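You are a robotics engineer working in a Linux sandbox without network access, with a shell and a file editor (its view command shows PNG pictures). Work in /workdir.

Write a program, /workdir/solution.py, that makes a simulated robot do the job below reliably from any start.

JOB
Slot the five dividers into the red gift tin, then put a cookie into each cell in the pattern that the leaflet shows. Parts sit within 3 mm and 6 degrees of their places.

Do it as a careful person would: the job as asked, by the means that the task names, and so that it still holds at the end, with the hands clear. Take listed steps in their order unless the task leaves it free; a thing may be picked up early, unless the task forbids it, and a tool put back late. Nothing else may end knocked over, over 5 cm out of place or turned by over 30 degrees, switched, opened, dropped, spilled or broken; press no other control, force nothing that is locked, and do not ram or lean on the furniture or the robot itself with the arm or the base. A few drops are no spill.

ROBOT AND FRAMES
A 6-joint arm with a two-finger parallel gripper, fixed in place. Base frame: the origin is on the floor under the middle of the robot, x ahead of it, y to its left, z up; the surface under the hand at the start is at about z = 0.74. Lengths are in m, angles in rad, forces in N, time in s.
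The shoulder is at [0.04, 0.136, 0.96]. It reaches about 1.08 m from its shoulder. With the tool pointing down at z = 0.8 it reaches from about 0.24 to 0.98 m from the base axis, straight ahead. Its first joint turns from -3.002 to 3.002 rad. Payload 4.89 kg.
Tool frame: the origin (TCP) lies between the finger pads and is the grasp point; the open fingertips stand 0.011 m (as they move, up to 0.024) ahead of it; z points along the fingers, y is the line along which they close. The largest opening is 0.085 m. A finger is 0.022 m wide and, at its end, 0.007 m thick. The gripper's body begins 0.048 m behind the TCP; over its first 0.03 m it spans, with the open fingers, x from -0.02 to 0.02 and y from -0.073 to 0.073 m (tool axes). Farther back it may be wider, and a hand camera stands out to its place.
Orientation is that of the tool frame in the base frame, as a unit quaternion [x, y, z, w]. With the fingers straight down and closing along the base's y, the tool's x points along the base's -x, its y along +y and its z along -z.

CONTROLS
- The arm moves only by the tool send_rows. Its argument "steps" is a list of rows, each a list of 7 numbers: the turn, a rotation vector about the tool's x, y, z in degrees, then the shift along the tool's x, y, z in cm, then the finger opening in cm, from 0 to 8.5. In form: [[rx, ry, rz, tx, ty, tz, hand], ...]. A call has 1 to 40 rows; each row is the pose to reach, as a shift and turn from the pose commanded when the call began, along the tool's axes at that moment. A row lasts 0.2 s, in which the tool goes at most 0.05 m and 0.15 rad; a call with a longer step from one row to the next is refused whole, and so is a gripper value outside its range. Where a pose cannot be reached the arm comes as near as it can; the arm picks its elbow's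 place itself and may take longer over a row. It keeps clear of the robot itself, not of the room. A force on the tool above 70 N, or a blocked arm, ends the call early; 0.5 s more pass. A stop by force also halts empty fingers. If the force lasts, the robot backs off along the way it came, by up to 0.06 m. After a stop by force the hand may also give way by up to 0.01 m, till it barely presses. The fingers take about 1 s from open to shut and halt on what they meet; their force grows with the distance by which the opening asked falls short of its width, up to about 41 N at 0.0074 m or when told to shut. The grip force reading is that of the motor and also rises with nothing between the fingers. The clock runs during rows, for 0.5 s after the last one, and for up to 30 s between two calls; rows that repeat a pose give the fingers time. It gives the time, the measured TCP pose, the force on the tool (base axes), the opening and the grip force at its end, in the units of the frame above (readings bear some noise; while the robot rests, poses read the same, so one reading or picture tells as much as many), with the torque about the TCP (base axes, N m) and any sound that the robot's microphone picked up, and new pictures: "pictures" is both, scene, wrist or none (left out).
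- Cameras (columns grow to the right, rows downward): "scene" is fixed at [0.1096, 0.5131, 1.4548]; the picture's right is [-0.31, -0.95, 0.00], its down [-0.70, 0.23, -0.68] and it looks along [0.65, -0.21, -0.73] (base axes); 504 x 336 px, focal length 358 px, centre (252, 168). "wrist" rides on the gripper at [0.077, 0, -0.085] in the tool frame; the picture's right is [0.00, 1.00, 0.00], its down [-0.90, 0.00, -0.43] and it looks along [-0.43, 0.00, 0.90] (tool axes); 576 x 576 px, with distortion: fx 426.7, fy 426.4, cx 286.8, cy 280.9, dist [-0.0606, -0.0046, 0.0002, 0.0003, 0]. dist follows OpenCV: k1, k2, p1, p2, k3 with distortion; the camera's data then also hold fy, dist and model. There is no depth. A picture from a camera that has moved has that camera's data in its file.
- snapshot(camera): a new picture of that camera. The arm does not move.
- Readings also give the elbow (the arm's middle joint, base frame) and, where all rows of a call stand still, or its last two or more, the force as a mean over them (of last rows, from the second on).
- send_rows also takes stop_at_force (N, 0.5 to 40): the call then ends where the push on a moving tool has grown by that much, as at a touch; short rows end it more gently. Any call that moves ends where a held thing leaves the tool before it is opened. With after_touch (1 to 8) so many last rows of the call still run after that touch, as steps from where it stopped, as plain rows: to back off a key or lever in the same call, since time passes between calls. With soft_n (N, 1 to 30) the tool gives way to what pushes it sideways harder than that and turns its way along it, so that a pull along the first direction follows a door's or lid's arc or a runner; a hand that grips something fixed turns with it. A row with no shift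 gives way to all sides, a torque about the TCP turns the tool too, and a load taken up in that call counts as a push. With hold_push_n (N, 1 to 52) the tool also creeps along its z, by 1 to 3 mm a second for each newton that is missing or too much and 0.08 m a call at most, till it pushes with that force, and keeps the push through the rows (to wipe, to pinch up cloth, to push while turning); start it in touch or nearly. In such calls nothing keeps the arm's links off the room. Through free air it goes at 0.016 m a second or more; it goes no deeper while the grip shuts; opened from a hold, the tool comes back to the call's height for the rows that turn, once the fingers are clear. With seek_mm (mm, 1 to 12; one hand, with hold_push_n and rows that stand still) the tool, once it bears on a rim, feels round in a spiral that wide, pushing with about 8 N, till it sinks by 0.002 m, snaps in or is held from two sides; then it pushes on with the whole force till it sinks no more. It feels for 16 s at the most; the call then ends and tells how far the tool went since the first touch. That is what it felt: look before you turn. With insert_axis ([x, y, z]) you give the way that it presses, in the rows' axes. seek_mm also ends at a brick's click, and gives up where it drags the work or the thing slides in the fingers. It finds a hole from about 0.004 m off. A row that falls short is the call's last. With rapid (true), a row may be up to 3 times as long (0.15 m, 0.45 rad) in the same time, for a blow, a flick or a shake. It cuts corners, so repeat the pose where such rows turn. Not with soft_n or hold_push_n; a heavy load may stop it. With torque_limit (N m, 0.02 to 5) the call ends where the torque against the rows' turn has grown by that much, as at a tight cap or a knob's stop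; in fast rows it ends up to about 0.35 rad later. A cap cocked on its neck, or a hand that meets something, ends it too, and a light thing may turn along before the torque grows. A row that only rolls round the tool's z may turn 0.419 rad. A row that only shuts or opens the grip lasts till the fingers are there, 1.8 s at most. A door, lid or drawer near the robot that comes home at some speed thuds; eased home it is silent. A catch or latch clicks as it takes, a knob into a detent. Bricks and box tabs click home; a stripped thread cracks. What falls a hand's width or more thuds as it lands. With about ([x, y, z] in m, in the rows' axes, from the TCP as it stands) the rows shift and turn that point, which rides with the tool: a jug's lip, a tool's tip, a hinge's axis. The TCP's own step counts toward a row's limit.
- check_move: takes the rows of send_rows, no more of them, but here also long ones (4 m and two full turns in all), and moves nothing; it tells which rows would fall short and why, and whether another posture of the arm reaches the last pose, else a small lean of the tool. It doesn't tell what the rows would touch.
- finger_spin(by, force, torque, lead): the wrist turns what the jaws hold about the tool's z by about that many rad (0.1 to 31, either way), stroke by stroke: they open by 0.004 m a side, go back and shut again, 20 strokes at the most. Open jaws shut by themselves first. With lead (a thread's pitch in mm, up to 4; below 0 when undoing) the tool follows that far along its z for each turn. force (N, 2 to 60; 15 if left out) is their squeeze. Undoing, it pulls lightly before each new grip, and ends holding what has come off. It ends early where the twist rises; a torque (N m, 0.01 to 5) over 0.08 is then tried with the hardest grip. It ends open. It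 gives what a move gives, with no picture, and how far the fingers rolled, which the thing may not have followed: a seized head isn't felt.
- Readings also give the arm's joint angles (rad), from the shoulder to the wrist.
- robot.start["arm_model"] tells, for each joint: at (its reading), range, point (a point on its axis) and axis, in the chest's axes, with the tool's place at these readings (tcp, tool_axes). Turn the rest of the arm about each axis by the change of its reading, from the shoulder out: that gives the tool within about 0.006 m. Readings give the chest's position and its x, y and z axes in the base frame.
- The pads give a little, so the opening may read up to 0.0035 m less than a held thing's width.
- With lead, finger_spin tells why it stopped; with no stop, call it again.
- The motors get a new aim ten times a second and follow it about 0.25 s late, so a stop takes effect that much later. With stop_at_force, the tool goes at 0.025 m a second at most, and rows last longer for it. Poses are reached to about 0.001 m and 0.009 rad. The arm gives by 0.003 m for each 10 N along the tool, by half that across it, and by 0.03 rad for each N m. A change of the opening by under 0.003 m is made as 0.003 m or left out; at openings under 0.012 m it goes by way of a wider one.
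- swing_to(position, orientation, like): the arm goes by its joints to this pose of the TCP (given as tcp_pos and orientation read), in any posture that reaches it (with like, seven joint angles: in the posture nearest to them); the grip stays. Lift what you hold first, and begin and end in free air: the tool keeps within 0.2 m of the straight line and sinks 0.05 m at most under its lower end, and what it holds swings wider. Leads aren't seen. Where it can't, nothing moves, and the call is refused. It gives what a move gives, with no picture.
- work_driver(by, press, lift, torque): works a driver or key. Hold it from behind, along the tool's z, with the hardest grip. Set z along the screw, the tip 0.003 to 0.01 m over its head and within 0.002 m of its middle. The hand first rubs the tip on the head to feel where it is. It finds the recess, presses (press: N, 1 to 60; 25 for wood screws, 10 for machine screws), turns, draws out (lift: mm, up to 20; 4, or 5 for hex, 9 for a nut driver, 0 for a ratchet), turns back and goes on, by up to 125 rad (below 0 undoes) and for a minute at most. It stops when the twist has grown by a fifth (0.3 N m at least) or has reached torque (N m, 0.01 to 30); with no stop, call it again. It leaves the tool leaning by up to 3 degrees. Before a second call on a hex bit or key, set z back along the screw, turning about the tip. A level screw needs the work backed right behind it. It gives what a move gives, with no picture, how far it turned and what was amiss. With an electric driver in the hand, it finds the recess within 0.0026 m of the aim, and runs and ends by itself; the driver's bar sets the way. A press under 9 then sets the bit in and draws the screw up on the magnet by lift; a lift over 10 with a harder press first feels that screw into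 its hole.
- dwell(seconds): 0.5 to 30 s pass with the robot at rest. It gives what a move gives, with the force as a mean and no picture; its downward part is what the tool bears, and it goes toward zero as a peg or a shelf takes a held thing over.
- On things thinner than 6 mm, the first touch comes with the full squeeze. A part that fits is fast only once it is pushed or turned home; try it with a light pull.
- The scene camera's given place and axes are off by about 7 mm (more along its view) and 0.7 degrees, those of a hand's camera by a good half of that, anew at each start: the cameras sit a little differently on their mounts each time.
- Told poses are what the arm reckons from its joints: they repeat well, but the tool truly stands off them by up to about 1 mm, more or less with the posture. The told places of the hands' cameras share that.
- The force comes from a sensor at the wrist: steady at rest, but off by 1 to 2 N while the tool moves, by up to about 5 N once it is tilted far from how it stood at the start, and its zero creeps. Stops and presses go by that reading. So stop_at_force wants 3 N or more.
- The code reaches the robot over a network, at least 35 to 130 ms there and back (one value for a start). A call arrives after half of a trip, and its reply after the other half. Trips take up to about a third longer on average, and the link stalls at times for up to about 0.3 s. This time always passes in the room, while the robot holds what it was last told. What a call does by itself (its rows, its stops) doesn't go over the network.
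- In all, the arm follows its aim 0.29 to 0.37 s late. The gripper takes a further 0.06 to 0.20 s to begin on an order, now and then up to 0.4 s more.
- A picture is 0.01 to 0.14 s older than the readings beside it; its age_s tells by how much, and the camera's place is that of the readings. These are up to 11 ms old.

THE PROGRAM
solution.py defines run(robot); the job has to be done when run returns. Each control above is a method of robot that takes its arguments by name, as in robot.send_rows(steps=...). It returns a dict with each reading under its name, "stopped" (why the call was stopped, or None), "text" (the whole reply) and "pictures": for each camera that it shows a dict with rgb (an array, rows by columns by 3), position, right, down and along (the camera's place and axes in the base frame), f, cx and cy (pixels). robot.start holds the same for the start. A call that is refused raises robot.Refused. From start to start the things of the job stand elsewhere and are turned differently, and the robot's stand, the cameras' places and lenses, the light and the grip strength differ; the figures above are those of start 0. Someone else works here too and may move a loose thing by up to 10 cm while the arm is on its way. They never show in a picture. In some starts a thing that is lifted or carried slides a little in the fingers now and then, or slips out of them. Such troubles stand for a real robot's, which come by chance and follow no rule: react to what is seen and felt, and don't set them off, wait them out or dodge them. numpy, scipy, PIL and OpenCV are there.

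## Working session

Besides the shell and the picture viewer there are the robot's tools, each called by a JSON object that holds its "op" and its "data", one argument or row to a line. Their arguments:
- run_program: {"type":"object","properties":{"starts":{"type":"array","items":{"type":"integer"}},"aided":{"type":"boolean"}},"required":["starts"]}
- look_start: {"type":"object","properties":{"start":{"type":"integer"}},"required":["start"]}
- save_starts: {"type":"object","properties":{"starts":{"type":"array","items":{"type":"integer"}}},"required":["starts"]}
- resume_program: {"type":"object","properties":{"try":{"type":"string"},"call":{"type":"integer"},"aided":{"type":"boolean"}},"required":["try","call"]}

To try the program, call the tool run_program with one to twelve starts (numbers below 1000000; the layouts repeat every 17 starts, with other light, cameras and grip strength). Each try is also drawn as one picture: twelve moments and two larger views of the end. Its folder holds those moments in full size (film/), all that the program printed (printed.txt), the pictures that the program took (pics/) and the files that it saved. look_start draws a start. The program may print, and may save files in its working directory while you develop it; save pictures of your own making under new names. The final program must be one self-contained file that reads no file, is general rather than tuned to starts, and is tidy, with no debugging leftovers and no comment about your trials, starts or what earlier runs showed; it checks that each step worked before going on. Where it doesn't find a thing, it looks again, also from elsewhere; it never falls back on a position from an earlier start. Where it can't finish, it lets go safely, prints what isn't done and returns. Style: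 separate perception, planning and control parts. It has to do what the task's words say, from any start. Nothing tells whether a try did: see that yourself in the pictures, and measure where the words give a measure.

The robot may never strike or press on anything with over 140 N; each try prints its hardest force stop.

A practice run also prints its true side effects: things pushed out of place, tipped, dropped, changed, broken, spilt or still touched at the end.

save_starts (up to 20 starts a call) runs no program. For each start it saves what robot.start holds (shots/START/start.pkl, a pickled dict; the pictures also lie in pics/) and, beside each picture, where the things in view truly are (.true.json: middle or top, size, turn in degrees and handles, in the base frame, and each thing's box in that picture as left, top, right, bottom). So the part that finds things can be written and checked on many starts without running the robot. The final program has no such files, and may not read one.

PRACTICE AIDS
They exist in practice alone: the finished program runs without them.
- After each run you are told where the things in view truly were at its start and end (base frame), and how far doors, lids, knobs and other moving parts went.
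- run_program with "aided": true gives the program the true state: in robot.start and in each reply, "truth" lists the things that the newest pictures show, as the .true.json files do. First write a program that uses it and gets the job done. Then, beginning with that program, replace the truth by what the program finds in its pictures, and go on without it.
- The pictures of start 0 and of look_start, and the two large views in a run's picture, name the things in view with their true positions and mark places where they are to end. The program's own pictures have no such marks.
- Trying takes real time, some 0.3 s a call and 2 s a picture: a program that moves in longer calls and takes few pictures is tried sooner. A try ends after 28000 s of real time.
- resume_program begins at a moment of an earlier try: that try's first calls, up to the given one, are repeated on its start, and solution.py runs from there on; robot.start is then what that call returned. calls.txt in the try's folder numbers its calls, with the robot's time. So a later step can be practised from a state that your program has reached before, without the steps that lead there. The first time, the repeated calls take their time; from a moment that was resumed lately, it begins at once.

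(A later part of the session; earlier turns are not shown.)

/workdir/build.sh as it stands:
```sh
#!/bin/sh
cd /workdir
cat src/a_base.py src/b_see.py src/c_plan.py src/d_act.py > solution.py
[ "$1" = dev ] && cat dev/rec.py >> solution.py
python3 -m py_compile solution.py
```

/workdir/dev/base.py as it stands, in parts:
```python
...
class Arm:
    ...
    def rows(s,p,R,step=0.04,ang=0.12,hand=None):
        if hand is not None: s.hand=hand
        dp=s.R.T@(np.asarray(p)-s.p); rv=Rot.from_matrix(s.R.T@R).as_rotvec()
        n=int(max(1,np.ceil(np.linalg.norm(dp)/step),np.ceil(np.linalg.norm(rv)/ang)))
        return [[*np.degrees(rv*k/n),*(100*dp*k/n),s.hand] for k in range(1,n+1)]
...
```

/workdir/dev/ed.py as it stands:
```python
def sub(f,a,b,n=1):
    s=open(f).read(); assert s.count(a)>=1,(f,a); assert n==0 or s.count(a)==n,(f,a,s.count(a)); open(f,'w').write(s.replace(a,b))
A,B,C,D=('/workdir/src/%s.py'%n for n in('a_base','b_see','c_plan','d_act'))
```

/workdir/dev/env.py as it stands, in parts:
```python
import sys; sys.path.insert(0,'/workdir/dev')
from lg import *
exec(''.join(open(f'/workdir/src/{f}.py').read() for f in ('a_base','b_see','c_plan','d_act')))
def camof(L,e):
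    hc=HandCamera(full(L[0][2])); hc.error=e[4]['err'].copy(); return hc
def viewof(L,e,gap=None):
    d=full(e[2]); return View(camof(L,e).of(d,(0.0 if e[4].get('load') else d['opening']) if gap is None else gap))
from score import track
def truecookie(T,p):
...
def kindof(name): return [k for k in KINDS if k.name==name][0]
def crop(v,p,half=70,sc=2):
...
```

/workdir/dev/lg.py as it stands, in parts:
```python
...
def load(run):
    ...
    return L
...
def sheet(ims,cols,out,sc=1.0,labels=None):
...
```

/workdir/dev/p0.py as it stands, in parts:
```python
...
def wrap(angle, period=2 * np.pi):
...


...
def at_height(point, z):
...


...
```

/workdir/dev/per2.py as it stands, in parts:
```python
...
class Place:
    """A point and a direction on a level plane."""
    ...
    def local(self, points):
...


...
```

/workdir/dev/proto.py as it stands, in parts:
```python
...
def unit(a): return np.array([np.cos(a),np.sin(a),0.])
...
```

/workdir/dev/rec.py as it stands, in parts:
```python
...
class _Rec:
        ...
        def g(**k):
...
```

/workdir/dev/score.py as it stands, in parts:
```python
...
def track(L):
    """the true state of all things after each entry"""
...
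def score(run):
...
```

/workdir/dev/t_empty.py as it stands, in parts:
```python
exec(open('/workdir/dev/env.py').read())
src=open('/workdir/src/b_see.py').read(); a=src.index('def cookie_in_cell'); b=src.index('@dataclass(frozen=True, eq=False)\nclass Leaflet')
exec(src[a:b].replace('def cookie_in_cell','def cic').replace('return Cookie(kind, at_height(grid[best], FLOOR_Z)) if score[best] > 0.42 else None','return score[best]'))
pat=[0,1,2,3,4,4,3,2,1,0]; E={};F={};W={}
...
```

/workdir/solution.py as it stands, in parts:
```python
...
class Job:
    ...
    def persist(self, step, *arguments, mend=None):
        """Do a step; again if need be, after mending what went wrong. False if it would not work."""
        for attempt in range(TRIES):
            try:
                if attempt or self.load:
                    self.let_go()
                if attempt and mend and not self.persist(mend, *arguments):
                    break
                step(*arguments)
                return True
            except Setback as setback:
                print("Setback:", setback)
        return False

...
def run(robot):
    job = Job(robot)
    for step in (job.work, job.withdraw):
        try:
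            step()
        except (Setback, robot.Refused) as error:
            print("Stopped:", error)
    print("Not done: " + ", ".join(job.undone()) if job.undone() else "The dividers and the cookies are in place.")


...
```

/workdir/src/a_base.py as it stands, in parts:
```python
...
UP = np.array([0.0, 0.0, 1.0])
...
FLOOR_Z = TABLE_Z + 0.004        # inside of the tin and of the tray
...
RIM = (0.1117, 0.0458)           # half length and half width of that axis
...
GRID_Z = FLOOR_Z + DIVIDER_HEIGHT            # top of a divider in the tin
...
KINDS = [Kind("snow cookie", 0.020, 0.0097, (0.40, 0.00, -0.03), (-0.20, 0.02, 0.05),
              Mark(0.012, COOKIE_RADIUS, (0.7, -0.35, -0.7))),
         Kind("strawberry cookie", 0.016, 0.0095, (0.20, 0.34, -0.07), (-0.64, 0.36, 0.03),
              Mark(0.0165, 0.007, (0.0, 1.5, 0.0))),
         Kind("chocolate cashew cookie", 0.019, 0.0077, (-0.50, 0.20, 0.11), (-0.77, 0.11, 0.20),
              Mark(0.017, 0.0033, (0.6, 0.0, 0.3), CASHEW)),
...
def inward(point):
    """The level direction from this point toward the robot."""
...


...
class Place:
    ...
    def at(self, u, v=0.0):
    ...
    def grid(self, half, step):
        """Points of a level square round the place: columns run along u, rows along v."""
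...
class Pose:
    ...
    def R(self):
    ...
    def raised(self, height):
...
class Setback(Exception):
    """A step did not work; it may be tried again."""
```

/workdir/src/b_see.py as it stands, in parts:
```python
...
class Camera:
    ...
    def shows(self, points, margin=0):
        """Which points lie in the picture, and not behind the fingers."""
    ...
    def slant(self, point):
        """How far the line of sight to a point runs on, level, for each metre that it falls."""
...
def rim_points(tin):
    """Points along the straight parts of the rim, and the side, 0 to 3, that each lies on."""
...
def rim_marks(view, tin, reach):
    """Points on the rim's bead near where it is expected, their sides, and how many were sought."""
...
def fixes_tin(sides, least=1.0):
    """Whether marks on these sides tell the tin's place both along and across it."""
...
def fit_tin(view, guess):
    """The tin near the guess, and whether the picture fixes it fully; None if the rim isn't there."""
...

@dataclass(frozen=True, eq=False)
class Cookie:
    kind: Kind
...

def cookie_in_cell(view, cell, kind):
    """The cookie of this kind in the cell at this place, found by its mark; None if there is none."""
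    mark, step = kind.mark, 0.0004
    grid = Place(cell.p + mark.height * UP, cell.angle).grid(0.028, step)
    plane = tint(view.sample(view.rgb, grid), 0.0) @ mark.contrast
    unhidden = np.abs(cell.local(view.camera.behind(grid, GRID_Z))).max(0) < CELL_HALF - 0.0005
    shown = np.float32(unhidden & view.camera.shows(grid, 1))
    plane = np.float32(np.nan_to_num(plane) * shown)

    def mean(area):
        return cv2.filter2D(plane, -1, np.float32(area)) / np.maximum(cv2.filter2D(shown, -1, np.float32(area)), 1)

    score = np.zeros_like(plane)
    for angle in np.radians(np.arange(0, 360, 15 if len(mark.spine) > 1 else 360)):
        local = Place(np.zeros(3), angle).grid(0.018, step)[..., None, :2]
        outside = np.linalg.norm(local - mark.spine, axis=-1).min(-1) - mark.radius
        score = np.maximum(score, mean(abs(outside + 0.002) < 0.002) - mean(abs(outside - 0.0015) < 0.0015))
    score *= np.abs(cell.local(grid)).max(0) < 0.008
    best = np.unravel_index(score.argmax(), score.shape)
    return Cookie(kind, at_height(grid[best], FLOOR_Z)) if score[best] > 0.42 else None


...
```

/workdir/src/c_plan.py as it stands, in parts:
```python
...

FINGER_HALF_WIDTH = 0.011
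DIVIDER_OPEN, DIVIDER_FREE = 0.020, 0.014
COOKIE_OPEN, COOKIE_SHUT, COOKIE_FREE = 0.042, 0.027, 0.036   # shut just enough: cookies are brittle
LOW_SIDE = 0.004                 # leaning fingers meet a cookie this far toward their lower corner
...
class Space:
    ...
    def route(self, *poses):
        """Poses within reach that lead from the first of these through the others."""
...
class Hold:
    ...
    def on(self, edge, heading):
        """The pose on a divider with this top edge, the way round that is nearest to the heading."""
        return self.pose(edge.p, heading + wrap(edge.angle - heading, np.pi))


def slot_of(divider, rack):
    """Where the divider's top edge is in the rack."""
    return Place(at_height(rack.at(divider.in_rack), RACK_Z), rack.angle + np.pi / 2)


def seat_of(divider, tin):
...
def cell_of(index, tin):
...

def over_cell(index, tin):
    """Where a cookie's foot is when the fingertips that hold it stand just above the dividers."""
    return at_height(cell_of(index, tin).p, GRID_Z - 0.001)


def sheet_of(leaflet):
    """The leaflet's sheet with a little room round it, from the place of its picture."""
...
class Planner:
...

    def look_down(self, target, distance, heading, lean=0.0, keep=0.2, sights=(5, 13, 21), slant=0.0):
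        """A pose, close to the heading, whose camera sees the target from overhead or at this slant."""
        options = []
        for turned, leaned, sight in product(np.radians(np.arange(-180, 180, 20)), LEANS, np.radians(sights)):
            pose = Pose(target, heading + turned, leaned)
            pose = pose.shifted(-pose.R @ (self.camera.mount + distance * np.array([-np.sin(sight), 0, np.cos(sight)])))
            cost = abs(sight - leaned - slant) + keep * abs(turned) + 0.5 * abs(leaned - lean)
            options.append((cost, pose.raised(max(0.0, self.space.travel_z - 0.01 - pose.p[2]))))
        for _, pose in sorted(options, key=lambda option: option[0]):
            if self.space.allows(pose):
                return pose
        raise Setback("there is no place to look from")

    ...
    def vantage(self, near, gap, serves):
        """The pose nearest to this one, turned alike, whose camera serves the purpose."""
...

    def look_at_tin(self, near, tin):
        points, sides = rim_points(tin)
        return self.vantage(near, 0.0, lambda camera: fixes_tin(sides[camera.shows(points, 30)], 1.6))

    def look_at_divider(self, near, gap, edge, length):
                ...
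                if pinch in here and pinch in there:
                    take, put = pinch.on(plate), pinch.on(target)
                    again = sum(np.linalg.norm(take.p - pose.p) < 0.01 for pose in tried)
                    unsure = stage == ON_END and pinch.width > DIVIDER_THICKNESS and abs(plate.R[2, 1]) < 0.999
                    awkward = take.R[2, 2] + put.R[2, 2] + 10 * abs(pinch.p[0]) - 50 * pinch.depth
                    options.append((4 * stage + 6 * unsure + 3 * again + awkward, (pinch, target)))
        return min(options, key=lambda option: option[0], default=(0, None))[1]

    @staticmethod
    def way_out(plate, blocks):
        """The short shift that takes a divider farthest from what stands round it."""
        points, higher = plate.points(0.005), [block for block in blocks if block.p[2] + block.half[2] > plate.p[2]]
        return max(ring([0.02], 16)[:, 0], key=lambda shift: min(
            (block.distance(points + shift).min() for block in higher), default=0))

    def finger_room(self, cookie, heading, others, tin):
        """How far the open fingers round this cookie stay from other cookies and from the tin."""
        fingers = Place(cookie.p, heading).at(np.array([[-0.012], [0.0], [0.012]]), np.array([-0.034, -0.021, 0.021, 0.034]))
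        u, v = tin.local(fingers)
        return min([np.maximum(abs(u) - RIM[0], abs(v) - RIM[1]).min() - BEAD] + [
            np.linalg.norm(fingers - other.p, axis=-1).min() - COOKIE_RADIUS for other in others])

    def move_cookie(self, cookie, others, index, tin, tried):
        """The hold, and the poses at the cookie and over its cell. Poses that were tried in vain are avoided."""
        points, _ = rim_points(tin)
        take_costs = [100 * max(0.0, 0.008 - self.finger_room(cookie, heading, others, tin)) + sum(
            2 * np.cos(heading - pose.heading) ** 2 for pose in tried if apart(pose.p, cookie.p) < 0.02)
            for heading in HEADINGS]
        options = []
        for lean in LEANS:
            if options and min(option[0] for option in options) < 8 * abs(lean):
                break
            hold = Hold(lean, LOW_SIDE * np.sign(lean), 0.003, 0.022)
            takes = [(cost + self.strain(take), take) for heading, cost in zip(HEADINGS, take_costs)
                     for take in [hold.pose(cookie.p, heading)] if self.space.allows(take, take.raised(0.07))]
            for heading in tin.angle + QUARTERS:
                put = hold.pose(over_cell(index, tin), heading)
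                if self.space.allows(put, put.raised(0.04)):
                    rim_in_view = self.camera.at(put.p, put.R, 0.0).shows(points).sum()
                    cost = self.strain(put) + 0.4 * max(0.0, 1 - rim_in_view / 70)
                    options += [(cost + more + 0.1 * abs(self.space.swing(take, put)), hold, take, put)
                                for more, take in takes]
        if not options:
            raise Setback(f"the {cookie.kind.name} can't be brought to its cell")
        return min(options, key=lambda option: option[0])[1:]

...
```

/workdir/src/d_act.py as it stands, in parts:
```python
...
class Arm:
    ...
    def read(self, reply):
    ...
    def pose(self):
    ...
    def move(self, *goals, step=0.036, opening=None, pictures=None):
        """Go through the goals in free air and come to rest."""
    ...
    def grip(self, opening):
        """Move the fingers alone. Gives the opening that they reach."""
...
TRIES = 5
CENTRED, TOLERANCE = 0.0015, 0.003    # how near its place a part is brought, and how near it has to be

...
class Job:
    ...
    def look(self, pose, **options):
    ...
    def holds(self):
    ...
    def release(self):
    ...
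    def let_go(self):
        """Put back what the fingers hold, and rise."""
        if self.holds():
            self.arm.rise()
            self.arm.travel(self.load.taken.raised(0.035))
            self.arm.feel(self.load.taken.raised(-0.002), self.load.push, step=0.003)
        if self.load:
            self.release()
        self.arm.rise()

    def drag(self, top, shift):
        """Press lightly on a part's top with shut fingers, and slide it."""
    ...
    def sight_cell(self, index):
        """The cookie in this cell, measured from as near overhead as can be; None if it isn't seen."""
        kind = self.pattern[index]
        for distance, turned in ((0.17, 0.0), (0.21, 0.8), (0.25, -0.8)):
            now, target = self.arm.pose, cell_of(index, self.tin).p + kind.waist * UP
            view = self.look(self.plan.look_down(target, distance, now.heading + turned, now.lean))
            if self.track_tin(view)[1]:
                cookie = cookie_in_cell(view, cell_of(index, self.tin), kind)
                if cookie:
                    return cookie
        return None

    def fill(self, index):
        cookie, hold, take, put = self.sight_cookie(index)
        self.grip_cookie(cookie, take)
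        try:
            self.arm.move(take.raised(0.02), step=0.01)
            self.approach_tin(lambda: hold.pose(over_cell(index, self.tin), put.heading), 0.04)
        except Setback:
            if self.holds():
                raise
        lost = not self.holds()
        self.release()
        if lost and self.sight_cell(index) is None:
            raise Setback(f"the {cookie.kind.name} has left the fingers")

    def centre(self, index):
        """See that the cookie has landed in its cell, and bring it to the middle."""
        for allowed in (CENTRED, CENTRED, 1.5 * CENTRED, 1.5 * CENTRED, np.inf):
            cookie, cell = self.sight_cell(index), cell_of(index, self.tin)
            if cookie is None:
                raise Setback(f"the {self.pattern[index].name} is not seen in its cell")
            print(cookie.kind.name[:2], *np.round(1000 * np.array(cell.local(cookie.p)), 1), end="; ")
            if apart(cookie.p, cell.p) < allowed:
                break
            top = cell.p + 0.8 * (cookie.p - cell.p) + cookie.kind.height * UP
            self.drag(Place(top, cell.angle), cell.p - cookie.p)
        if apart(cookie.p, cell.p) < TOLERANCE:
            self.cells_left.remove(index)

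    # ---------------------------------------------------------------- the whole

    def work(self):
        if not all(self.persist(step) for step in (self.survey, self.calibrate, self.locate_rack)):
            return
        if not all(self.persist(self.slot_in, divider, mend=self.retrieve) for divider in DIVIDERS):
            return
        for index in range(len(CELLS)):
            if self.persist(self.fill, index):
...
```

```bash
cd /workdir && cat > dev/t_bias.py <<'E'
exec(open('/workdir/dev/env.py').read())
pat=[0,1,2,3,4,4,3,2,1,0]
for p in sys.argv[1:]:
  for run in sorted(glob.glob(f'runs/{p}*')):
    L=load(run); TT=track(L); print(run); rows=[]
    for e,T in zip(L,TT):
        if 'centre/sight_cell' in e[3] and 'wrist' in (e[2].get('pictures') or {}):
            v=viewof(L,e); tin,fixed=fit_tin(v,Place(*e[4]['tin']))
            if not fixed: continue
            i=e[4]['cells'][0]; c=cell_of(i,tin); k=KINDS[pat[i]]; ck=cookie_in_cell(v,c,k)
            tt=[t for t in e[2]['truth'] if t['name']=='gift tin'][0]; t=truecookie(e[2]['truth'],c.p)
            out=-inward(c.p); f=lambda d:np.round(1000*np.array([d[:2]@out[:2],np.cross(out,d)[2]]),1)
            dt=tin.p-tt['centre']
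            if ck is None: print('  ',i,k.name[:2],'not seen',e[2]['pictures']['wrist']['file']); continue
            dc=ck.p-t['centre']; rows.append(np.r_[f(dt),f(dc)])
            if '-v' in sys.argv: print('  ',i,k.name[:2],'meas',f(ck.p-c.p),'tin err',f(dt),'ck err',f(dc),'slant',(f(v.camera.slant(c.p))/1000).round(2))
    if rows: print('   mean tin err, cookie err (out, side)',np.mean(rows,0).round(2),'sd',np.std(rows,0).round(2))
E
python3 dev/t_bias.py 038_start50 -v; python3 dev/t_bias.py 038_start4 038_start21 029
```

```text
runs/038_start50
   0 sn meas [ 1.6 -2.3] tin err [ 0.7 -0. ] ck err [ 0.3 -1.5] slant [-0.02  0.02]
   0 sn meas [ 0.9 -0.9] tin err [0.7 0.1] ck err [-0.5 -0.8] slant [-0.02  0.02]
   1 st meas [ 0.9 -0.9] tin err [0.1 1.1] ck err [-0.1 -0.7] slant [-0.01  0.03]
   2 ch meas [ 1.2 -0.8] tin err [0.7 0.2] ck err [ 0.2 -1.5] slant [-0.01  0.03]
   3 pa meas [ 0.4 -1.1] tin err [ 0.6 -0.3] ck err [-0.3 -0.5] slant [0.02 0.1 ]
   4 pi meas [0. 0.] tin err [ 0.9 -0.2] ck err [-0.8 -0.7] slant [0.18 0.05]
   5 pi meas [ 1.2 -3.4] tin err [-0.7 -0.2] ck err [-1.2 -0.4] slant [0.58 0.27]
   5 pi meas [0.4 0.2] tin err [-0.5 -0.3] ck err [-1.  -0.3] slant [0.57 0.27]
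   6 pa meas [-0.  -0.9] tin err [-0.5 -0.2] ck err [-0.5  0. ] slant [0.48 0.04]
   7 ch meas [ 0.8 -1. ] tin err [1.  0.2] ck err [ 0.8 -0.7] slant [-0.01  0.03]
   8 st meas [1.1 0.4] tin err [ 1.5 -0.3] ck err [ 0.2 -0.8] slant [-0.02  0.02]
   9 sn meas [0.5 1. ] tin err [ 0.7 -0.4] ck err [-0.4  0.1] slant [0.34 0.1 ]
   mean tin err, cookie err (out, side) [ 0.43 -0.02 -0.28 -0.65] sd [0.65 0.39 0.56 0.47]
runs/038_start42
   mean tin err, cookie err (out, side) [-0.26  0.04 -0.71 -0.31] sd [0.46 0.51 0.76 0.59]
runs/038_start45
   mean tin err, cookie err (out, side) [ 1.38 -0.19  0.2  -0.3 ] sd [0.5  0.25 0.38 0.3 ]
runs/038_start21
   mean tin err, cookie err (out, side) [0.76 0.35 0.45 0.75] sd [0.5  0.34 0.4  0.44]
runs/029_start19
   mean tin err, cookie err (out, side) [-0.27  0.65 -0.38  0.65] sd [0.49 0.34 0.28 0.31]
runs/029_start25
   mean tin err, cookie err (out, side) [-0.23  0.05  0.46 -0.09] sd [0.57 0.74 0.83 0.61]
runs/029_start28
   mean tin err, cookie err (out, side) [ 0.17  0.82 -0.25  0.53] sd [0.46 0.3  0.46 0.51]
runs/029_start31
   mean tin err, cookie err (out, side) [-0.39  0.16 -0.66  0.03] sd [0.42 0.94 0.56 0.9 ]
```

```bash
cd /workdir && python3 - <<'E'
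exec(open('/workdir/dev/env.py').read())
L=load('runs/038_start50'); last=None
for i,e in enumerate(L):
    T=e[2].get('truth') or []
    a=[(t['centre'][:2],t['yaw']) for t in T if t['name']=='snow cookie' and t['centre'][0]>0.9 and t['centre'][2]<0.76]; b=[(t['centre'][:2],t['yaw']) for t in T if t['name']=='gift tin']
    if a and b and (a,b)!=last: print(i,e[3][-30:],a,b,np.round(1000*e[4]['tin'][0][:2],1),round(np.degrees(e[4]['tin'][1]),2)); last=(a,b)
print(L[-1][2]['truth'][0])
E
```

```text
75 fill/release/grip [([0.93, 0.354], -8.0)] [([0.878, 0.43], 137.0)] [877.8 430. ] 137.6
80 centre/drag/feel [([0.93, 0.355], -8.0)] [([0.878, 0.43], 137.0)] [878.7 430.2] 137.57
{'name': 'gift tin', 'centre': [0.878, 0.43, 0.752], 'size': [0.226, 0.094, 0.024], 'yaw': 137.0, 'tilt': 0, 'foot_top_z': [0.74, 0.764]}
```

```bash
cd /workdir && cat runs/029_start25/printed.txt runs/029_start31/printed.txt | cut -c1-600; python3 dev/t_bias.py 029_start25 038_start42 -v
```

```text
sn -0.8 0.4; st -1.6 -0.4; st 0.8 -0.0; ch -3.2 -0.4; ch 0.4 0.4; pa -0.4 0.4; pi 0.0 0.4; Setback: the pineapple tart is no longer where it was seen
pi -0.4 -1.6; pi -0.8 -1.6; pi -1.2 -2.4; pi -1.2 -2.4; pi -1.2 -2.4; pa 0.0 0.0; ch -2.0 -1.2; ch 0.8 -0.0; st -2.4 0.0; st -0.4 0.0; sn -0.0 -0.8; The dividers and the cookies are in place.
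sn 0.0 -0.8; st -1.2 0.4; ch -0.8 0.4; pa -0.4 0.4; pi -0.8 6.8; pi -0.0 0.4; pi -2.0 -0.4; pi 0.0 0.0; pa -1.6 0.8; pa 2.0 -0.0; pa 0.0 1.2; ch 0.4 0.8; st -0.8 0.4; Setback: the snow cookie is no longer where it was seen
sn 0.8 0.4; The dividers and the cookies are in place.
runs/029_start25
   0 sn meas [-0.  -0.9] tin err [-0.2  0.9] ck err [ 0.6 -0.8] slant [-0.01 -0.  ]
   1 st meas [ 1.  -1.3] tin err [-0.3  1.8] ck err [ 1.2 -0.2] slant [-0.01  0.01]
   1 st meas [-0.3  0.7] tin err [-0.2  0.9] ck err [1.2 0.6] slant [-0.   -0.01]
   2 ch meas [ 1.5 -2.8] tin err [-0.5  0.5] ck err [ 0.5 -0.3] slant [-0.01  0.  ]
   2 ch meas [-0.5  0.2] tin err [-0.3  0.3] ck err [-0.3 -0.1] slant [-0.01 -0.  ]
   3 pa meas [-0.3 -0.5] tin err [-0.9  0.1] ck err [-0.4 -0.1] slant [0.15 0.06]
   4 pi meas [-0.4 -0.1] tin err [-0.6 -0.5] ck err [-0.8 -1.1] slant [0.16 0.06]
   5 pi meas [1.6 0.3] tin err [-0.2  0.1] ck err [1.1 0.8] slant [ 0.   -0.01]
   5 pi meas [ 1.8 -0. ] tin err [-0.2 -0.1] ck err [1.6 0.5] slant [-0.01 -0.02]
   5 pi meas [ 2.7 -0.1] tin err [-0.3 -0. ] ck err [1.3 0.8] slant [-0.01 -0.01]
   5 pi meas [ 2.7 -0.1] tin err [-0.2  0.2] ck err [1.1 0.2] slant [-0.01 -0.01]
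   5 pi meas [ 2.7 -0.1] tin err [-0.4 -0.2] ck err [ 0.9 -0.2] slant [-0.01 -0.02]
   6 pa meas [0. 0.] tin err [-1.4 -0.5] ck err [-0.9 -0.4] slant [0.44 0.21]
   7 ch meas [ 1.8 -1.5] tin err [-0.   0.5] ck err [ 1.3 -0.3] slant [-0.01 -0.  ]
   7 ch meas [-0.3  0.8] tin err [0.8 0.2] ck err [0.5 0.3] slant [-0.01 -0.  ]
   8 st meas [ 0.7 -2.3] tin err [-0.4 -1.2] ck err [-0.7 -1.4] slant [0.3  0.11]
   8 st meas [ 0.1 -0.4] tin err [-0.2 -0.9] ck err [-0.7 -0.5] slant [0.3  0.12]
   9 sn meas [0.8 0.2] tin err [ 1.4 -1.2] ck err [0.7 0.5] slant [-0.01 -0.01]
   mean tin err, cookie err (out, side) [-0.23  0.05  0.46 -0.09] sd [0.57 0.74 0.83 0.61]
runs/038_start42
   0 sn meas [-0.2 -0.5] tin err [-0.1 -0.4] ck err [-0.2 -1.8] slant [0.01 0.04]
   1 st meas [ 1.6 -0.6] tin err [-0.5  1. ] ck err [-0.3 -0.8] slant [0.01 0.04]
   1 st meas [-0.5  1.1] tin err [-0.1  0.6] ck err [-0.7  0.1] slant [-0.03  0.02]
   2 ch meas [ 0.6 -1.5] tin err [-0.6  0.5] ck err [-1.5 -0.4] slant [0.02 0.03]
   2 ch meas [-0.8  1. ] tin err [0.2 0.4] ck err [-0.6  0. ] slant [-0.02  0.03]
   3 pa meas [-0.5  0.3] tin err [-0.6  0.1] ck err [-1.7 -0.2] slant [0.2  0.05]
   4 pi meas [-0.2 -2.1] tin err [-0.4 -0.3] ck err [-1.7 -0.1] slant [0.2  0.04]
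   4 pi meas [-0.4 -0.1] tin err [-0.6  0.1] ck err [-0.8  0.5] slant [0.19 0.04]
   5 pi meas [-2.1  1.7] tin err [0.2 0.1] ck err [-0.1  0.5] slant [-0.02  0.04]
   5 pi meas [-0.7  0.6] tin err [ 0.3 -0.1] ck err [ 0.6 -0.3] slant [-0.02  0.03]
   6 pa meas [-0.6 -0.7] tin err [-0.9 -0. ] ck err [-1.  -0.1] slant [0.5  0.19]
   7 ch meas [-0.6 -0.6] tin err [0.2 0. ] ck err [ 0.1 -0.6] slant [-0.    0.04]
   8 st meas [1.  0.7] tin err [-1.1 -0.3] ck err [-2.  -0.1] slant [0.35 0.09]
   9 sn meas [0.2 0.9] tin err [ 0.4 -1.2] ck err [-0.  -1.1] slant [0.02 0.04]
   mean tin err, cookie err (out, side) [-0.26  0.04 -0.71 -0.31] sd [0.46 0.51 0.76 0.59]
```

```bash
cd /workdir && python3 - <<'E'
exec(open('/workdir/dev/env.py').read())
for run in ('029_start25','038_start42','038_start50','029_start31','038_start45'):
  L=load('runs/'+run); 
  for i,e in enumerate(L):
    if ('nudge' in e[3] or 'centre/drag' in e[3]) and e[4]['cells'][0] in (4,5):
        d=e[2]; g=e[4]['goal']; t=truecookie(d['truth'],np.array(d['tcp_pos'])); out=-inward(g[0]); f=lambda d:np.round(1000*np.array([d[:2]@out[:2],np.cross(out,d)[2]]),1)
        c=cell_of(e[4]['cells'][0],Place(*e[4]['tin'])).p; R=Rot.from_quat(d['orientation']).as_matrix(); tip=np.array(d['tcp_pos'])+0.024*R[:,2]
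        if 'feel' in e[3]: print(run,i,e[3][-12:],'tip',f(tip-c),'z %.1f'%(1000*tip[2]),'head %.0f lean %.0f'%(np.degrees(wrap(g[1]-np.arctan2(out[1],out[0]))),np.degrees(g[2])),'ck',f(t['centre']-c),t['tilt'],'F',f(np.array(d['wrist_force']))/1000,d['wrist_force'][2],bool(d['stopped']))
E
```

```text
029_start25 147 e/nudge/feel tip [5.2 1.9] z 767.1 head -155 lean -14 ck [ 0.5 -0.5] 0 F [ 0.5937 -0.1325] 1.1 True
029_start25 148 e/nudge/feel tip [5.2 1.9] z 767.0 head -155 lean -14 ck [ 0.5 -0.5] 0 F [ 0.8166 -0.1148] 2.4 False
029_start25 149 e/nudge/feel tip [3.2 1.4] z 766.6 head -155 lean -14 ck [ 0.5 -0.5] 0 F [0.4458 0.0354] 1.9 False
029_start25 153 e/nudge/feel tip [4.9 2.1] z 767.2 head -155 lean -14 ck [ 1.2 -0.9] 0 F [ 0.7968 -0.4302] 0.6 True
029_start25 154 e/nudge/feel tip [5.6 2.1] z 767.1 head -155 lean -14 ck [ 1.2 -0.9] 0 F [ 0.5385 -0.0021] 1.5 False
029_start25 155 e/nudge/feel tip [3.3 1.8] z 766.7 head -155 lean -14 ck [ 1.2 -0.9] 0 F [ 0.6842 -0.7084] 1.4 False
029_start25 159 e/nudge/feel tip [6.2 1.8] z 767.1 head -155 lean -14 ck [ 1.4 -0.9] 0 F [1.0968 0.3114] 0.3 True
029_start25 160 e/nudge/feel tip [6.2 1.8] z 767.0 head -155 lean -14 ck [ 1.4 -0.9] 0 F [1.1718 0.4968] 1.7 False
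029_start25 161 e/nudge/feel tip [3.4 2.1] z 766.4 head -155 lean -14 ck [1.8 0. ] 0 F [ 0.852  -0.5605] 1.2 False
029_start25 165 e/nudge/feel tip [5.5 1.8] z 767.1 head -155 lean -14 ck [ 1.5 -0.3] 0 F [ 0.7967 -0.4304] 0.2 True
029_start25 166 e/nudge/feel tip [5.5 1.8] z 767.1 head -155 lean -14 ck [ 1.5 -0.3] 0 F [ 0.7415 -0.3002] 1.8 False
029_start25 167 e/nudge/feel tip [2.8 2.3] z 766.6 head -155 lean -14 ck [ 1.5 -0.3] 0 F [ 0.6488 -0.2627] 1.2 False
038_start42 136 re/drag/feel tip [ 0.4 -1.9] z 765.0 head -164 lean 0 ck [ 1.4 -2.1] 0 F [ 0.172 -0.102] 0.5 True
038_start42 137 re/drag/feel tip [ 0.4 -1.8] z 764.9 head -164 lean -0 ck [ 1.4 -2.1] 0 F [0.137 0.035] 2.6 False
038_start42 138 re/drag/feel tip [0.3 0.2] z 764.9 head -164 lean -0 ck [0.7 0.7] 0 F [ 0.9614 -0.3402] 2.6 False
038_start42 152 re/drag/feel tip [2.4 2.8] z 766.7 head -156 lean -14 ck [-2.   1.2] 0 F [ 0.389  -0.3724] 0.2 True
038_start42 153 re/drag/feel tip [2.4 2.8] z 766.5 head -156 lean -14 ck [-2.   1.2] 0 F [ 0.4084 -0.0567] 1.2 False
038_start42 154 re/drag/feel tip [3.3 1.2] z 766.4 head -155 lean -14 ck [-1.1  0.8] 0 F [-0.4076  1.1331] 2.2 False
038_start50 134 re/drag/feel tip [ 4.3 -1.1] z 767.6 head -154 lean -20 ck [ 2.4 -3. ] 0 F [1.0019 0.8923] 0.5 True
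038_start50 135 re/drag/feel tip [ 4.3 -1.1] z 767.5 head -154 lean -20 ck [ 2.4 -3. ] 0 F [1.2247 0.9111] 2.3 False
038_start50 136 re/drag/feel tip [3.4 2.1] z 767.8 head -154 lean -20 ck [ 1.3 -0.4] 0 F [0.9289 0.165 ] 2.7 False
029_start31 118 e/nudge/feel tip [-1.4  1.3] z 765.7 head -52 lean 5 ck [-4.2  5.5] 0 F [ 0.623  -0.5019] 1.2 True
029_start31 119 e/nudge/feel tip [-1.4  1.3] z 765.7 head -52 lean 5 ck [-4.2  5.5] 0 F [ 0.4672 -0.3764] 2.6 False
029_start31 120 e/nudge/feel tip [ 3.8 -3.7] z 765.7 head -52 lean 5 ck [0.4 1.8] 0 F [-0.4701  1.0144] 3.9 False
029_start31 134 e/nudge/feel tip [-0.9 -1.1] z 765.2 head 137 lean 0 ck [-1.2 -3.1] 0 F [ 0.6593 -0.2557] 1.2 True
029_start31 135 e/nudge/feel tip [-0.9 -1. ] z 765.2 head 137 lean 0 ck [-1.2 -3.1] 0 F [ 0.67   -0.0323] 3.2 False
029_start31 136 e/nudge/feel tip [0.8 0.3] z 765.2 head 137 lean 0 ck [ 0.6 -1.8] 0 F [ 0.2164 -1.0408] 3.3 False
038_start45 129 re/drag/feel tip [2.2 0.4] z 766.4 head 175 lean -5 ck [-1.6  0.8] 0 F [0.5462 0.3188] 0.8 True
038_start45 130 re/drag/feel tip [2.2 0.4] z 766.3 head 175 lean -5 ck [-1.6  0.8] 0 F [0.669  0.6102] 2.1 False
038_start45 131 re/drag/feel tip [ 3.8 -0.4] z 766.3 head 175 lean -5 ck [-0.9  0.1] 0 F [-0.1213  0.7715] 2.5 False
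038_start45 145 re/drag/feel tip [2.  0.3] z 765.8 head 87 lean 0 ck [1.5 0.8] 0 F [-1.1887 -0.1922] 0.5 True
038_start45 146 re/drag/feel tip [2.1 0.2] z 765.7 head 87 lean 0 ck [1.5 0.8] 0 F [-1.2662 -0.1291] 2.8 False
038_start45 147 re/drag/feel tip [ 0.3 -0.1] z 765.3 head 87 lean 0 ck [0.1 0.7] 0 F [0.3157 0.3877] 2.6 False
```

```bash
cd /workdir && cat > dev/t_cell.py <<'E'
exec(open('/workdir/dev/env.py').read())
src=open('/workdir/src/b_see.py').read(); a=src.index('def cookie_in_cell'); b=src.index('@dataclass(frozen=True, eq=False)\nclass Leaflet')
exec(src[a:b].replace('def cookie_in_cell','def cic').replace('return Cookie(kind, at_height(grid[best], FLOOR_Z)) if score[best] > 0.42 else None','return score[best]'))
pat=[0,1,2,3,4,4,3,2,1,0]
L=load('runs/'+sys.argv[1]); ims=[]
for i,e in enumerate(L):
    if 'sight_cell' in e[3] and 'wrist' in (e[2].get('pictures') or {}) and e[4]['cells'][0]==int(sys.argv[2]):
        v=viewof(L,e); t0=Place(*e[4]['tin']); tin,fixed=fit_tin(v,t0); k=int(sys.argv[2]); m,s,n=rim_marks(v,tin or t0,0.002)
        print(i,tin is not None,fixed,np.bincount(s,minlength=4),n,cic(v,cell_of(k,tin or t0),KINDS[pat[k]])); ims.append(v.camera.lens['rgb'])
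sheet(ims,3,'v/a.png',0.6)
E
python3 dev/t_cell.py 038_start42 2
```

```text
103 True True [12 68  0 77] 157 0.58476794
109 True False [ 0 70  0 63] 133 0.5777303
110 True False [ 0 76  0 71] 147 0.5763755
111 True False [10 82  0 89] 181 0.57998526
113 True False [ 0 61  0 61] 122 0.58328295
114 True True [29 90  0 61] 181 0.5772395
```

View /workdir/v/a.png

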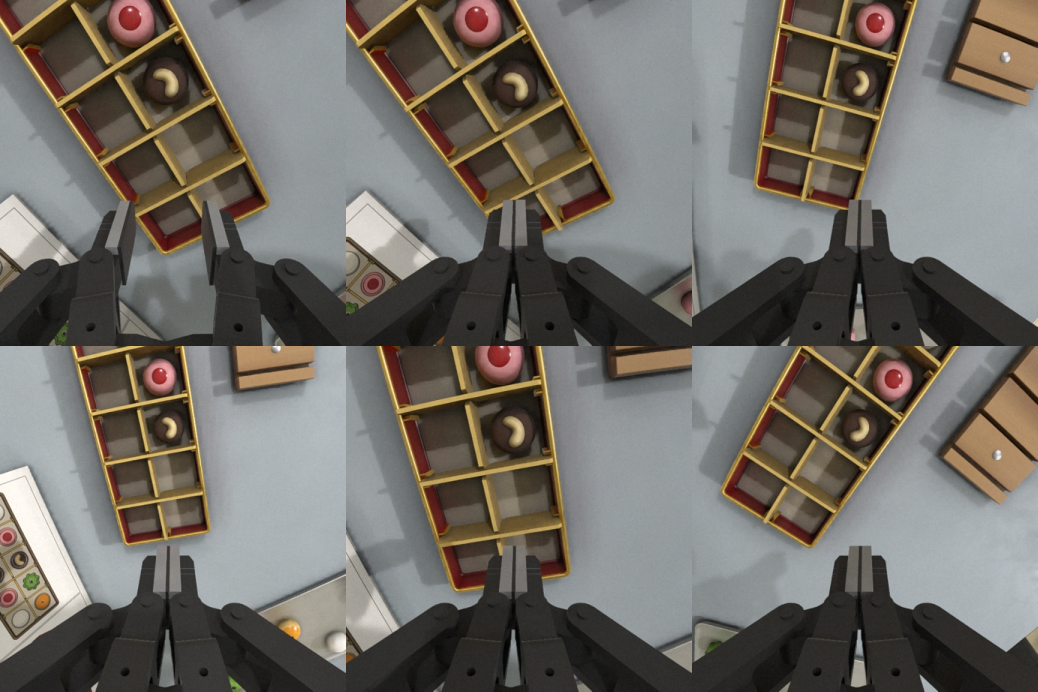

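```bash
cd /workdir && python3 - <<'E'
exec(open('dev/ed.py').read())
sub(C,'''    def look_down(self, target, distance, heading, lean=0.0, keep=0.2, sights=(5, 13, 21), slant=0.0):
        """A pose, close to the heading, whose camera sees the target from overhead or at this slant."""
''','''    def look_down(self, target, distance, heading, lean=0.0, keep=0.2, sights=(5, 13, 21), slant=0.0, serves=None):
        """A pose, close to the heading, whose camera sees the target from overhead or at this slant."""
''')
sub(C,'''            cost = abs(sight - leaned - slant) + keep * abs(turned) + 0.5 * abs(leaned - lean)
            options.append((cost, pose.raised(max(0.0, self.space.travel_z - 0.01 - pose.p[2]))))
''','''            pose = pose.raised(max(0.0, self.space.travel_z - 0.01 - pose.p[2]))
            useless = serves is not None and not serves(self.camera.at(pose.p, pose.R, OPEN))
            options.append((abs(sight - leaned - slant) + keep * abs(turned) + 0.5 * abs(leaned - lean) + useless, pose))
''')
sub(C,'''    def look_at_tin(self, near, tin):
        points, sides = rim_points(tin)
        return self.vantage(near, 0.0, lambda camera: fixes_tin(sides[camera.shows(points, 30)], 1.6))
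''','''    @staticmethod
    def shows_rim(tin):
        """A test of whether a camera sees enough of the rim to measure the tin."""
        points, sides = rim_points(tin)
        return lambda camera: fixes_tin(sides[camera.shows(points, 30)], 1.6)

    def look_at_tin(self, near, tin):
        return self.vantage(near, 0.0, self.shows_rim(tin))

    def look_at_cell(self, near, tin, target, distance):
        return self.look_down(target, distance, near.heading, near.lean, serves=self.shows_rim(tin))
''')
sub(C,"DIVIDER_OPEN, DIVIDER_FREE = 0.020, 0.014\n","DIVIDER_OPEN, DIVIDER_FREE = 0.020, 0.014\n")
sub(C,"FINGER_HALF_WIDTH = 0.011\n","OPEN, FINGER_HALF_WIDTH = 0.085, 0.011\n")
sub(D,"0.085","OPEN",0)
sub(D,'''            now, target = self.arm.pose, cell_of(index, self.tin).p + kind.waist * UP
            view = self.look(self.plan.look_down(target, distance, now.heading + turned, now.lean))
''','''            near = replace(self.arm.pose, heading=self.arm.pose.heading + turned)
            target = cell_of(index, self.tin).p + kind.waist * UP
            view = self.look(self.plan.look_at_cell(near, self.tin, target, distance), opening=OPEN)
''')
sub(C,'''def over_cell(index, tin):
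    """Where a cookie's foot is when the fingertips that hold it stand just above the dividers."""
    return at_height(cell_of(index, tin).p, GRID_Z - 0.001)


''','')
sub(C,'''        return self.pose(edge.p, heading + wrap(edge.angle - heading, np.pi))
''','''        return self.pose(edge.p, heading + wrap(edge.angle - heading, np.pi))

    def over(self, cell, heading):
        """The pose with a cookie over this cell and the fingertips just above the dividers.

        Leaning fingers aim a little short, since they push a cookie on better than they draw it back."""
        return self.pose(at_height(cell.p, GRID_Z - 0.001) - 0.002 * self.lean * unit(heading), heading)
''')
sub(C,"hold.pose(over_cell(index, tin), heading)","hold.over(cell_of(index, tin), heading)")
sub(D,"hold.pose(over_cell(index, self.tin), put.heading)","hold.over(cell_of(index, self.tin), put.heading)")
s=open(D).read(); a=s.index('        for allowed in (CENTRED'); b=s.index('    # ---------------------------------------------------------------- the whole')
s=s[:a]+'''        last = None
        for nudges in range(TRIES):
            cookie, cell = self.sight_cell(index), cell_of(index, self.tin)
            if cookie is None:
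                raise Setback(f"the {self.pattern[index].name} is not seen in its cell")
            print(cookie.kind.name[:2], *np.round(1000 * np.array(cell.local(cookie.p)), 1), end="; ")
            shift = cell.p - cookie.p
            stays = last is not None and shift @ last > 0.7 * last @ last
            if np.linalg.norm(shift) < (0.75 * TOLERANCE if stays else CENTRED) or nudges == TRIES - 1:
                break
            self.drag(Place(cookie.p + 0.2 * shift + cookie.kind.height * UP, cell.angle), shift)
            last = shift
        if np.linalg.norm(shift) < TOLERANCE:
            self.cells_left.remove(index)

'''+s[b:]; open(D,'w').write(s)
sub(D,"CENTRED, TOLERANCE = 0.0015, 0.003","CENTRED, TOLERANCE = 0.0013, 0.003")
E
grep -n "OPEN\b" src/d_act.py | head -20; grep -n "over_cell" src/*.py dev/fall.py dev/rec.py
```

```text
13:        self.opening = OPEN
149:            self.arm.travel(pose, opening=OPEN, pictures="wrist")
151:        closer = (find_tin(View(self.camera.of(reply, OPEN)), tin.p, 0.25) for reply in replies[2:])
157:        view = self.look(self.plan.look_down(self.rack.p, 0.28, self.rack.angle + np.pi / 2), opening=OPEN)
263:            view = self.look(self.plan.look_at_divider(near, DIVIDER_OPEN, edge, divider.length), opening=DIVIDER_OPEN)
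272:        self.arm.travel(pose.raised(0.022), opening=DIVIDER_OPEN)
280:            view = self.look(self.space.drawn_in(near.raised(height)), opening=DIVIDER_OPEN)
322:            views = [self.look(pose, opening=OPEN) for pose in poses]
412:                view = self.look(self.plan.look_down(centre, 0.33, self.arm.pose.heading, sights=(18, 26)), opening=OPEN)
440:            self.note_cookies(self.look(pose, opening=COOKIE_OPEN), around, 0.15)
463:            view = self.look(self.plan.look_at_cell(near, self.tin, target, distance), opening=OPEN)
516:            self.arm.travel(self.plan.look_down(self.tin.p, 0.33, self.arm.pose.heading, sights=(26, 34)), opening=OPEN)
```

```bash
cd /workdir && python3 - <<'E'
exec(open('dev/ed.py').read())
sub(D,'''        lost = not self.holds()
        self.release()
        if lost and self.sight_cell(index) is None:
            raise Setback(f"the {cookie.kind.name} has left the fingers")
''','''        if self.holds():
            self.release()
            return
        self.let_go()
        if self.sight_cell(index) is None:
            raise Setback(f"the {cookie.kind.name} has left the fingers")
''')
E
cat > dev/fallc.py <<'E'

# practice only: let some cookies fall on their way
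_rng=None; _done=set()
_approach=Job.approach_tin
def _fall(self,goal,hover):
    global _rng
    if _rng is None: _rng=np.random.default_rng(int(abs(self.robot.start['tcp_pos'][0])*1e4)+SEED)
    k0=self.cells_left[0]
    if not self.dividers_left and k0 not in _done and k0 in WHICH:
        _done.add(k0)
        st=self.arm.pose; path=self.space.route(st,self.space.over(st),self.space.over(goal().raised(hover)))
        ok=[i for i,p in enumerate(path) if i>0 and all(max(abs(a)-RIM[0],abs(b)-RIM[1])>0.03 for q in path[i:i+2] for a,b in [self.tin.local(q.p)])] or [1]
        k=int(_rng.choice(ok)); path=path+path[-1:]*3
        self.arm.move(*path[:k]); self.arm.opening=0.04
        try: self.arm.move(*path[k:k+2])
        except Setback: pass
        self.arm.grip(0.04); self.arm.grip(0.027)
        print('FALL',[(t['name'][:2],np.round(t['centre'],3).tolist(),t['tilt']) for t in self.robot.snapshot(camera='wrist').get('truth',[]) if t['name']==self.pattern[k0].name],end=' ')
        raise Setback('practice fall')
    return _approach(self,goal,hover)
Job.approach_tin=_fall
E
cat src/a_base.py src/b_see.py src/c_plan.py src/d_act.py > solution.py; echo "SEED=1; WHICH=(0,1,2,3,4,6,8)" >> solution.py; cat dev/fallc.py dev/rec.py >> solution.py; python3 -m py_compile solution.py
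```

```text
(no output)
```

{"op": "run_program", "data": {
  "starts": [35,44],
  "aided": true
}}

```text
start 35: the program ran to its end; ended at 607 s after 308 calls; force stops 0; side effects: none; picture: runs/039_start35/film.png
truly, at the start (base frame, m): gift tin middle [0.762, 0.327, 0.752], turned 129.0 degrees; long divider middle [0.969, 0.145, 0.761], turned 45.0 degrees; short divider middle [0.873, 0.241, 0.761], turned 45.0 degrees; short divider middle [0.897, 0.217, 0.761], turned 45.0 degrees; short divider middle [0.921, 0.193, 0.761], turned 45.0 degrees; short divider middle [0.945, 0.169, 0.761], turned 45.0 degrees; pineapple tart middle [0.636, 0.602, 0.755], turned -132.0 degrees; pineapple tart middle [0.662, 0.549, 0.755], turned -162.0 degrees; pandan cookie middle [0.732, 0.648, 0.752], turned 34.0 degrees; pandan cookie middle [0.761, 0.593, 0.752], turned -11.0 degrees; chocolate cashew cookie middle [0.54, 0.556, 0.754], turned 88.0 degrees; chocolate cashew cookie middle [0.567, 0.501, 0.754], turned -179.0 degrees; strawberry cookie middle [0.684, 0.624, 0.752], turned 60.0 degrees; strawberry cookie middle [0.713, 0.571, 0.752], turned -145.0 degrees; snow cookie middle [0.589, 0.58, 0.754], turned 105.0 degrees; snow cookie middle [0.613, 0.523, 0.754], turned -27.0 degrees
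truly, at the end (base frame, m): gift tin middle [0.762, 0.328, 0.752], turned 130.0 degrees; long divider middle [0.762, 0.328, 0.759], turned -50.0 degrees; short divider middle [0.804, 0.277, 0.759], turned 40.0 degrees; short divider middle [0.776, 0.31, 0.759], turned 40.0 degrees; short divider middle [0.748, 0.345, 0.759], turned 40.0 degrees; short divider middle [0.72, 0.378, 0.759], turned 40.0 degrees; pineapple tart middle [0.688, 0.381, 0.755], turned -141.0 degrees; pineapple tart middle [0.835, 0.274, 0.755], turned -169.0 degrees; pandan cookie middle [0.716, 0.347, 0.752], turned 31.0 degrees; pandan cookie middle [0.807, 0.309, 0.752], turned 11.0 degrees; chocolate cashew cookie middle [0.745, 0.313, 0.754], turned 81.0 degrees; chocolate cashew cookie middle [0.779, 0.343, 0.754], turned 178.0 degrees; strawberry cookie middle [0.773, 0.28, 0.752], turned 56.0 degrees; strawberry cookie middle [0.751, 0.376, 0.752], turned -134.0 degrees; snow cookie middle [0.723, 0.41, 0.754], turned 101.0 degrees; snow cookie middle [0.801, 0.246, 0.754], turned -31.0 degrees
FALL [('sn', [0.589, 0.579, 0.754], 0), ('sn', [0.613, 0.523, 0.754], 0)] Setback: the snow cookie has left the fingers
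sn -0.4 -0.0; FALL [('st', [0.684, 0.624, 0.752], 0), ('st', [0.713, 0.57, 0.752], 0)] Setback: the strawberry cookie has left the fingers
st 2.4 -0.8; st 0.0 0.0; FALL [('ch', [0.54, 0.556, 0.754], 0), ('ch', [0.574, 0.494, 0.754], 0)] Setback: the chocolate cashew cookie has left the fingers
ch 1.6 0.8; ch -0.0 0.4; FALL [('pa', [0.733, 0.647, 0.752], 0), ('pa', [0.753, 0.561, 0.754], 10)] Setback: the pandan cookie has left the fingers
pa -0.4 0.8; FALL [('pi', [0.636, 0.602, 0.755], 0), ('pi', [0.66, 0.548, 0.755], 0)] Setback: the pineapple tart has left the fingers
pi 0.0 0.8; pi -0.4 0.4; FALL [('pa', [0.716, 0.347, 0.752], 0), ('pa', [0.764, 0.5, 0.748], 0)] Setback: the pandan cookie has left the fingers
pa 0.4 -0.8; ch 0.8 -0.8; FALL [('st', [0.773, 0.28, 0.752], 0), ('st', [0.712, 0.569, 0.752], 0)] Setback: the strawberry cookie has left the fingers
st 1.2 -0.8; st 0.0 0.0; sn 1.6 -1.2; sn 0.4 0.0; The dividers and the cookies are in place.

start 44: the program ran to its end; ended at 550 s after 295 calls; force stops 0; side effects: none; picture: runs/039_start44/film.png
truly, at the start (base frame, m): gift tin middle [0.785, 0.433, 0.752], turned -68.0 degrees; long divider middle [0.934, 0.181, 0.761], turned 45.0 degrees; short divider middle [0.838, 0.277, 0.761], turned 45.0 degrees; short divider middle [0.862, 0.253, 0.761], turned 45.0 degrees; short divider middle [0.886, 0.229, 0.761], turned 45.0 degrees; short divider middle [0.91, 0.205, 0.761], turned 45.0 degrees; pineapple tart middle [0.547, 0.588, 0.755], turned -123.0 degrees; pineapple tart middle [0.581, 0.54, 0.755], turned -154.0 degrees; pandan cookie middle [0.635, 0.648, 0.752], turned 43.0 degrees; pandan cookie middle [0.672, 0.598, 0.752], turned -2.0 degrees; chocolate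 cashew cookie middle [0.459, 0.529, 0.754], turned 96.0 degrees; chocolate cashew cookie middle [0.494, 0.479, 0.754], turned -170.0 degrees; strawberry cookie middle [0.592, 0.618, 0.752], turned 68.0 degrees; strawberry cookie middle [0.628, 0.569, 0.752], turned -137.0 degrees; snow cookie middle [0.504, 0.56, 0.754], turned 113.0 degrees; snow cookie middle [0.536, 0.507, 0.754], turned -18.0 degrees
truly, at the end (base frame, m): gift tin middle [0.786, 0.433, 0.752], turned -68.0 degrees; long divider middle [0.786, 0.433, 0.759], turned 112.0 degrees; short divider middle [0.811, 0.372, 0.759], turned 22.0 degrees; short divider middle [0.794, 0.413, 0.759], turned 22.0 degrees; short divider middle [0.778, 0.453, 0.759], turned 22.0 degrees; short divider middle [0.761, 0.494, 0.759], turned 22.0 degrees; pineapple tart middle [0.732, 0.506, 0.755], turned -128.0 degrees; pineapple tart middle [0.84, 0.36, 0.755], turned -158.0 degrees; pandan cookie middle [0.749, 0.466, 0.752], turned 34.0 degrees; pandan cookie middle [0.824, 0.401, 0.752], turned -9.0 degrees; chocolate cashew cookie middle [0.766, 0.425, 0.754], turned 86.0 degrees; chocolate cashew cookie middle [0.806, 0.442, 0.754], turned 178.0 degrees; strawberry cookie middle [0.782, 0.384, 0.752], turned 58.0 degrees; strawberry cookie middle [0.79, 0.483, 0.752], turned -154.0 degrees; snow cookie middle [0.798, 0.344, 0.754], turned 108.0 degrees; snow cookie middle [0.774, 0.522, 0.754], turned 52.0 degrees
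FALL [('sn', [0.504, 0.56, 0.754], 0), ('sn', [0.543, 0.506, 0.754], 0)] Setback: the snow cookie has left the fingers
sn -0.4 0.0; FALL [('st', [0.592, 0.618, 0.752], 0), ('st', [0.629, 0.569, 0.752], 0)] Setback: the strawberry cookie has left the fingers
st -0.4 -0.0; FALL [('ch', [0.459, 0.529, 0.754], 0), ('ch', [0.494, 0.478, 0.754], 0)] Setback: the chocolate cashew cookie has left the fingers
ch 0.0 0.0; FALL [('pa', [0.635, 0.648, 0.752], 0), ('pa', [0.671, 0.599, 0.752], 0)] Setback: the pandan cookie has left the fingers
pa 0.0 0.0; FALL [('pi', [0.547, 0.588, 0.755], 0), ('pi', [0.584, 0.537, 0.755], 0)] Setback: the pineapple tart has left the fingers
pi 0.0 0.0; pi -0.0 -0.4; Setback: the pandan cookie has left the fingers
FALL [('pa', [0.749, 0.466, 0.752], 0), ('pa', [0.669, 0.598, 0.752], 0)] Setback: the pandan cookie has left the fingers
pa -0.8 -0.8; ch -0.8 0.0; FALL [('st', [0.782, 0.384, 0.752], 0), ('st', [0.628, 0.569, 0.752], 0)] Setback: the strawberry cookie has left the fingers
st 0.8 -0.8; sn -0.4 -0.4; The dividers and the cookies are in place.
```

```bash
cd /workdir && python3 dev/score.py 039 | cut -c1-120; ls runs/039_start35 runs/039_start35/film; grep -rl "truly" runs/039_start35 | head; tail -3 runs/039_start35/calls.txt | cut -c1-200; cat runs/039_start35/pics/$(ls runs/039_start35/pics | grep json | tail -1) | cut -c1-300
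```

```text
039_start35 t 606 tin 1 div 1.2 dz 0 tilt 0 PAT OK ck 0.7 0.3 0.6 0.5 0.2 1.5 0.5 0.6 0.3 0.7 180.4*
039_start44 t 550 tin 1 div 0.5 dz 0 tilt 0 PAT OK ck 1.0 0.5 0.9 0.5 0.6 0.6 1.0 1.0 0.9 1.0
runs/039_start35:
calls.txt
film
film.png
log.pkl
pics
printed.txt
solution.py

runs/039_start35/film:
00_0s.png
01_13s.png
02_41s.png
03_78s.png
04_100s.png
05_153s.png
06_192s.png
07_266s.png
08_335s.png
09_466s.png
10_548s.png
11_607s.png
runs/039_start35/solution.py
306 604.5 s send_rows
307 606.7 s send_rows
308 606.7 s snapshot
{"position": [0.5455, 0.2007, 1.7156], "right": [0.6008, -0.7994, 0.0], "down": [-0.7634, -0.5737, -0.2968], "along": [0.2372, 0.1783, -0.955], "f": 441.2, "cx": 252.0, "cy": 168.0, "age_s": 0.046}
```

```bash
cd /workdir && cp -r src dev/src_v3_prints && python3 - <<'E'
exec(open('dev/ed.py').read())
import re
for f in (B,D):
    s=open(f).read(); out=[]
    for l in s.split('\n'):
        if l.strip().startswith('print(') and not any(k in l for k in('"Setback:"','"Stopped:"','"Not done')): print('removed',l.strip()[:60]); continue
        out.append(l)
    open(f,'w').write('\n'.join(out))
sub(D,'''        except (Setback, robot.Refused) as error:
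            print("Stopped:", error)''','''        except Exception as error:      # whatever it was, the hand still has to let go and stand clear
            print("Stopped:", error)''')
E
./build.sh; awk 'length>120 {print FILENAME":"FNR": "length}' src/*.py; python3 -m pyflakes solution.py 2>&1 | head; python3 - <<'E'
import re,ast
s=open('/workdir/solution.py').read(); t=ast.parse(s)
names=set()
for n in ast.walk(t):
    if isinstance(n,(ast.FunctionDef,ast.ClassDef)): names.add(n.name)
    if isinstance(n,ast.Name) and isinstance(n.ctx,ast.Store): names.add(n.id)
    if isinstance(n,ast.Attribute) and isinstance(n.ctx,ast.Store): names.add(n.attr)
print([n for n in names if len(re.findall(r'\b'+n+r'\b',s))<2])
E
```

```text
removed print("s%.2f" % score, end=" ")
removed print("notch", ["%.2f" % notched(x) for x in (plate, plate.t
removed print("%.1f" % (1000 * high), end=" ")
removed print(np.round(plate.p * 1000, 1), np.round(plate.R[2], 2), 
removed print("pinch", pinch.width, pinch.depth, *(np.degrees([x.hea
removed print("drag")
removed print(cookie.kind.name[:2], *np.round(1000 * np.array(cell.l
src/c_plan.py:136: 128
src/c_plan.py:147: 124
src/c_plan.py:149: 123
src/c_plan.py:195: 124
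src/c_plan.py:212: 124
src/c_plan.py:241: 121
src/c_plan.py:337: 125
src/d_act.py:408: 121
python3.13: No module named pyflakes
[]
```

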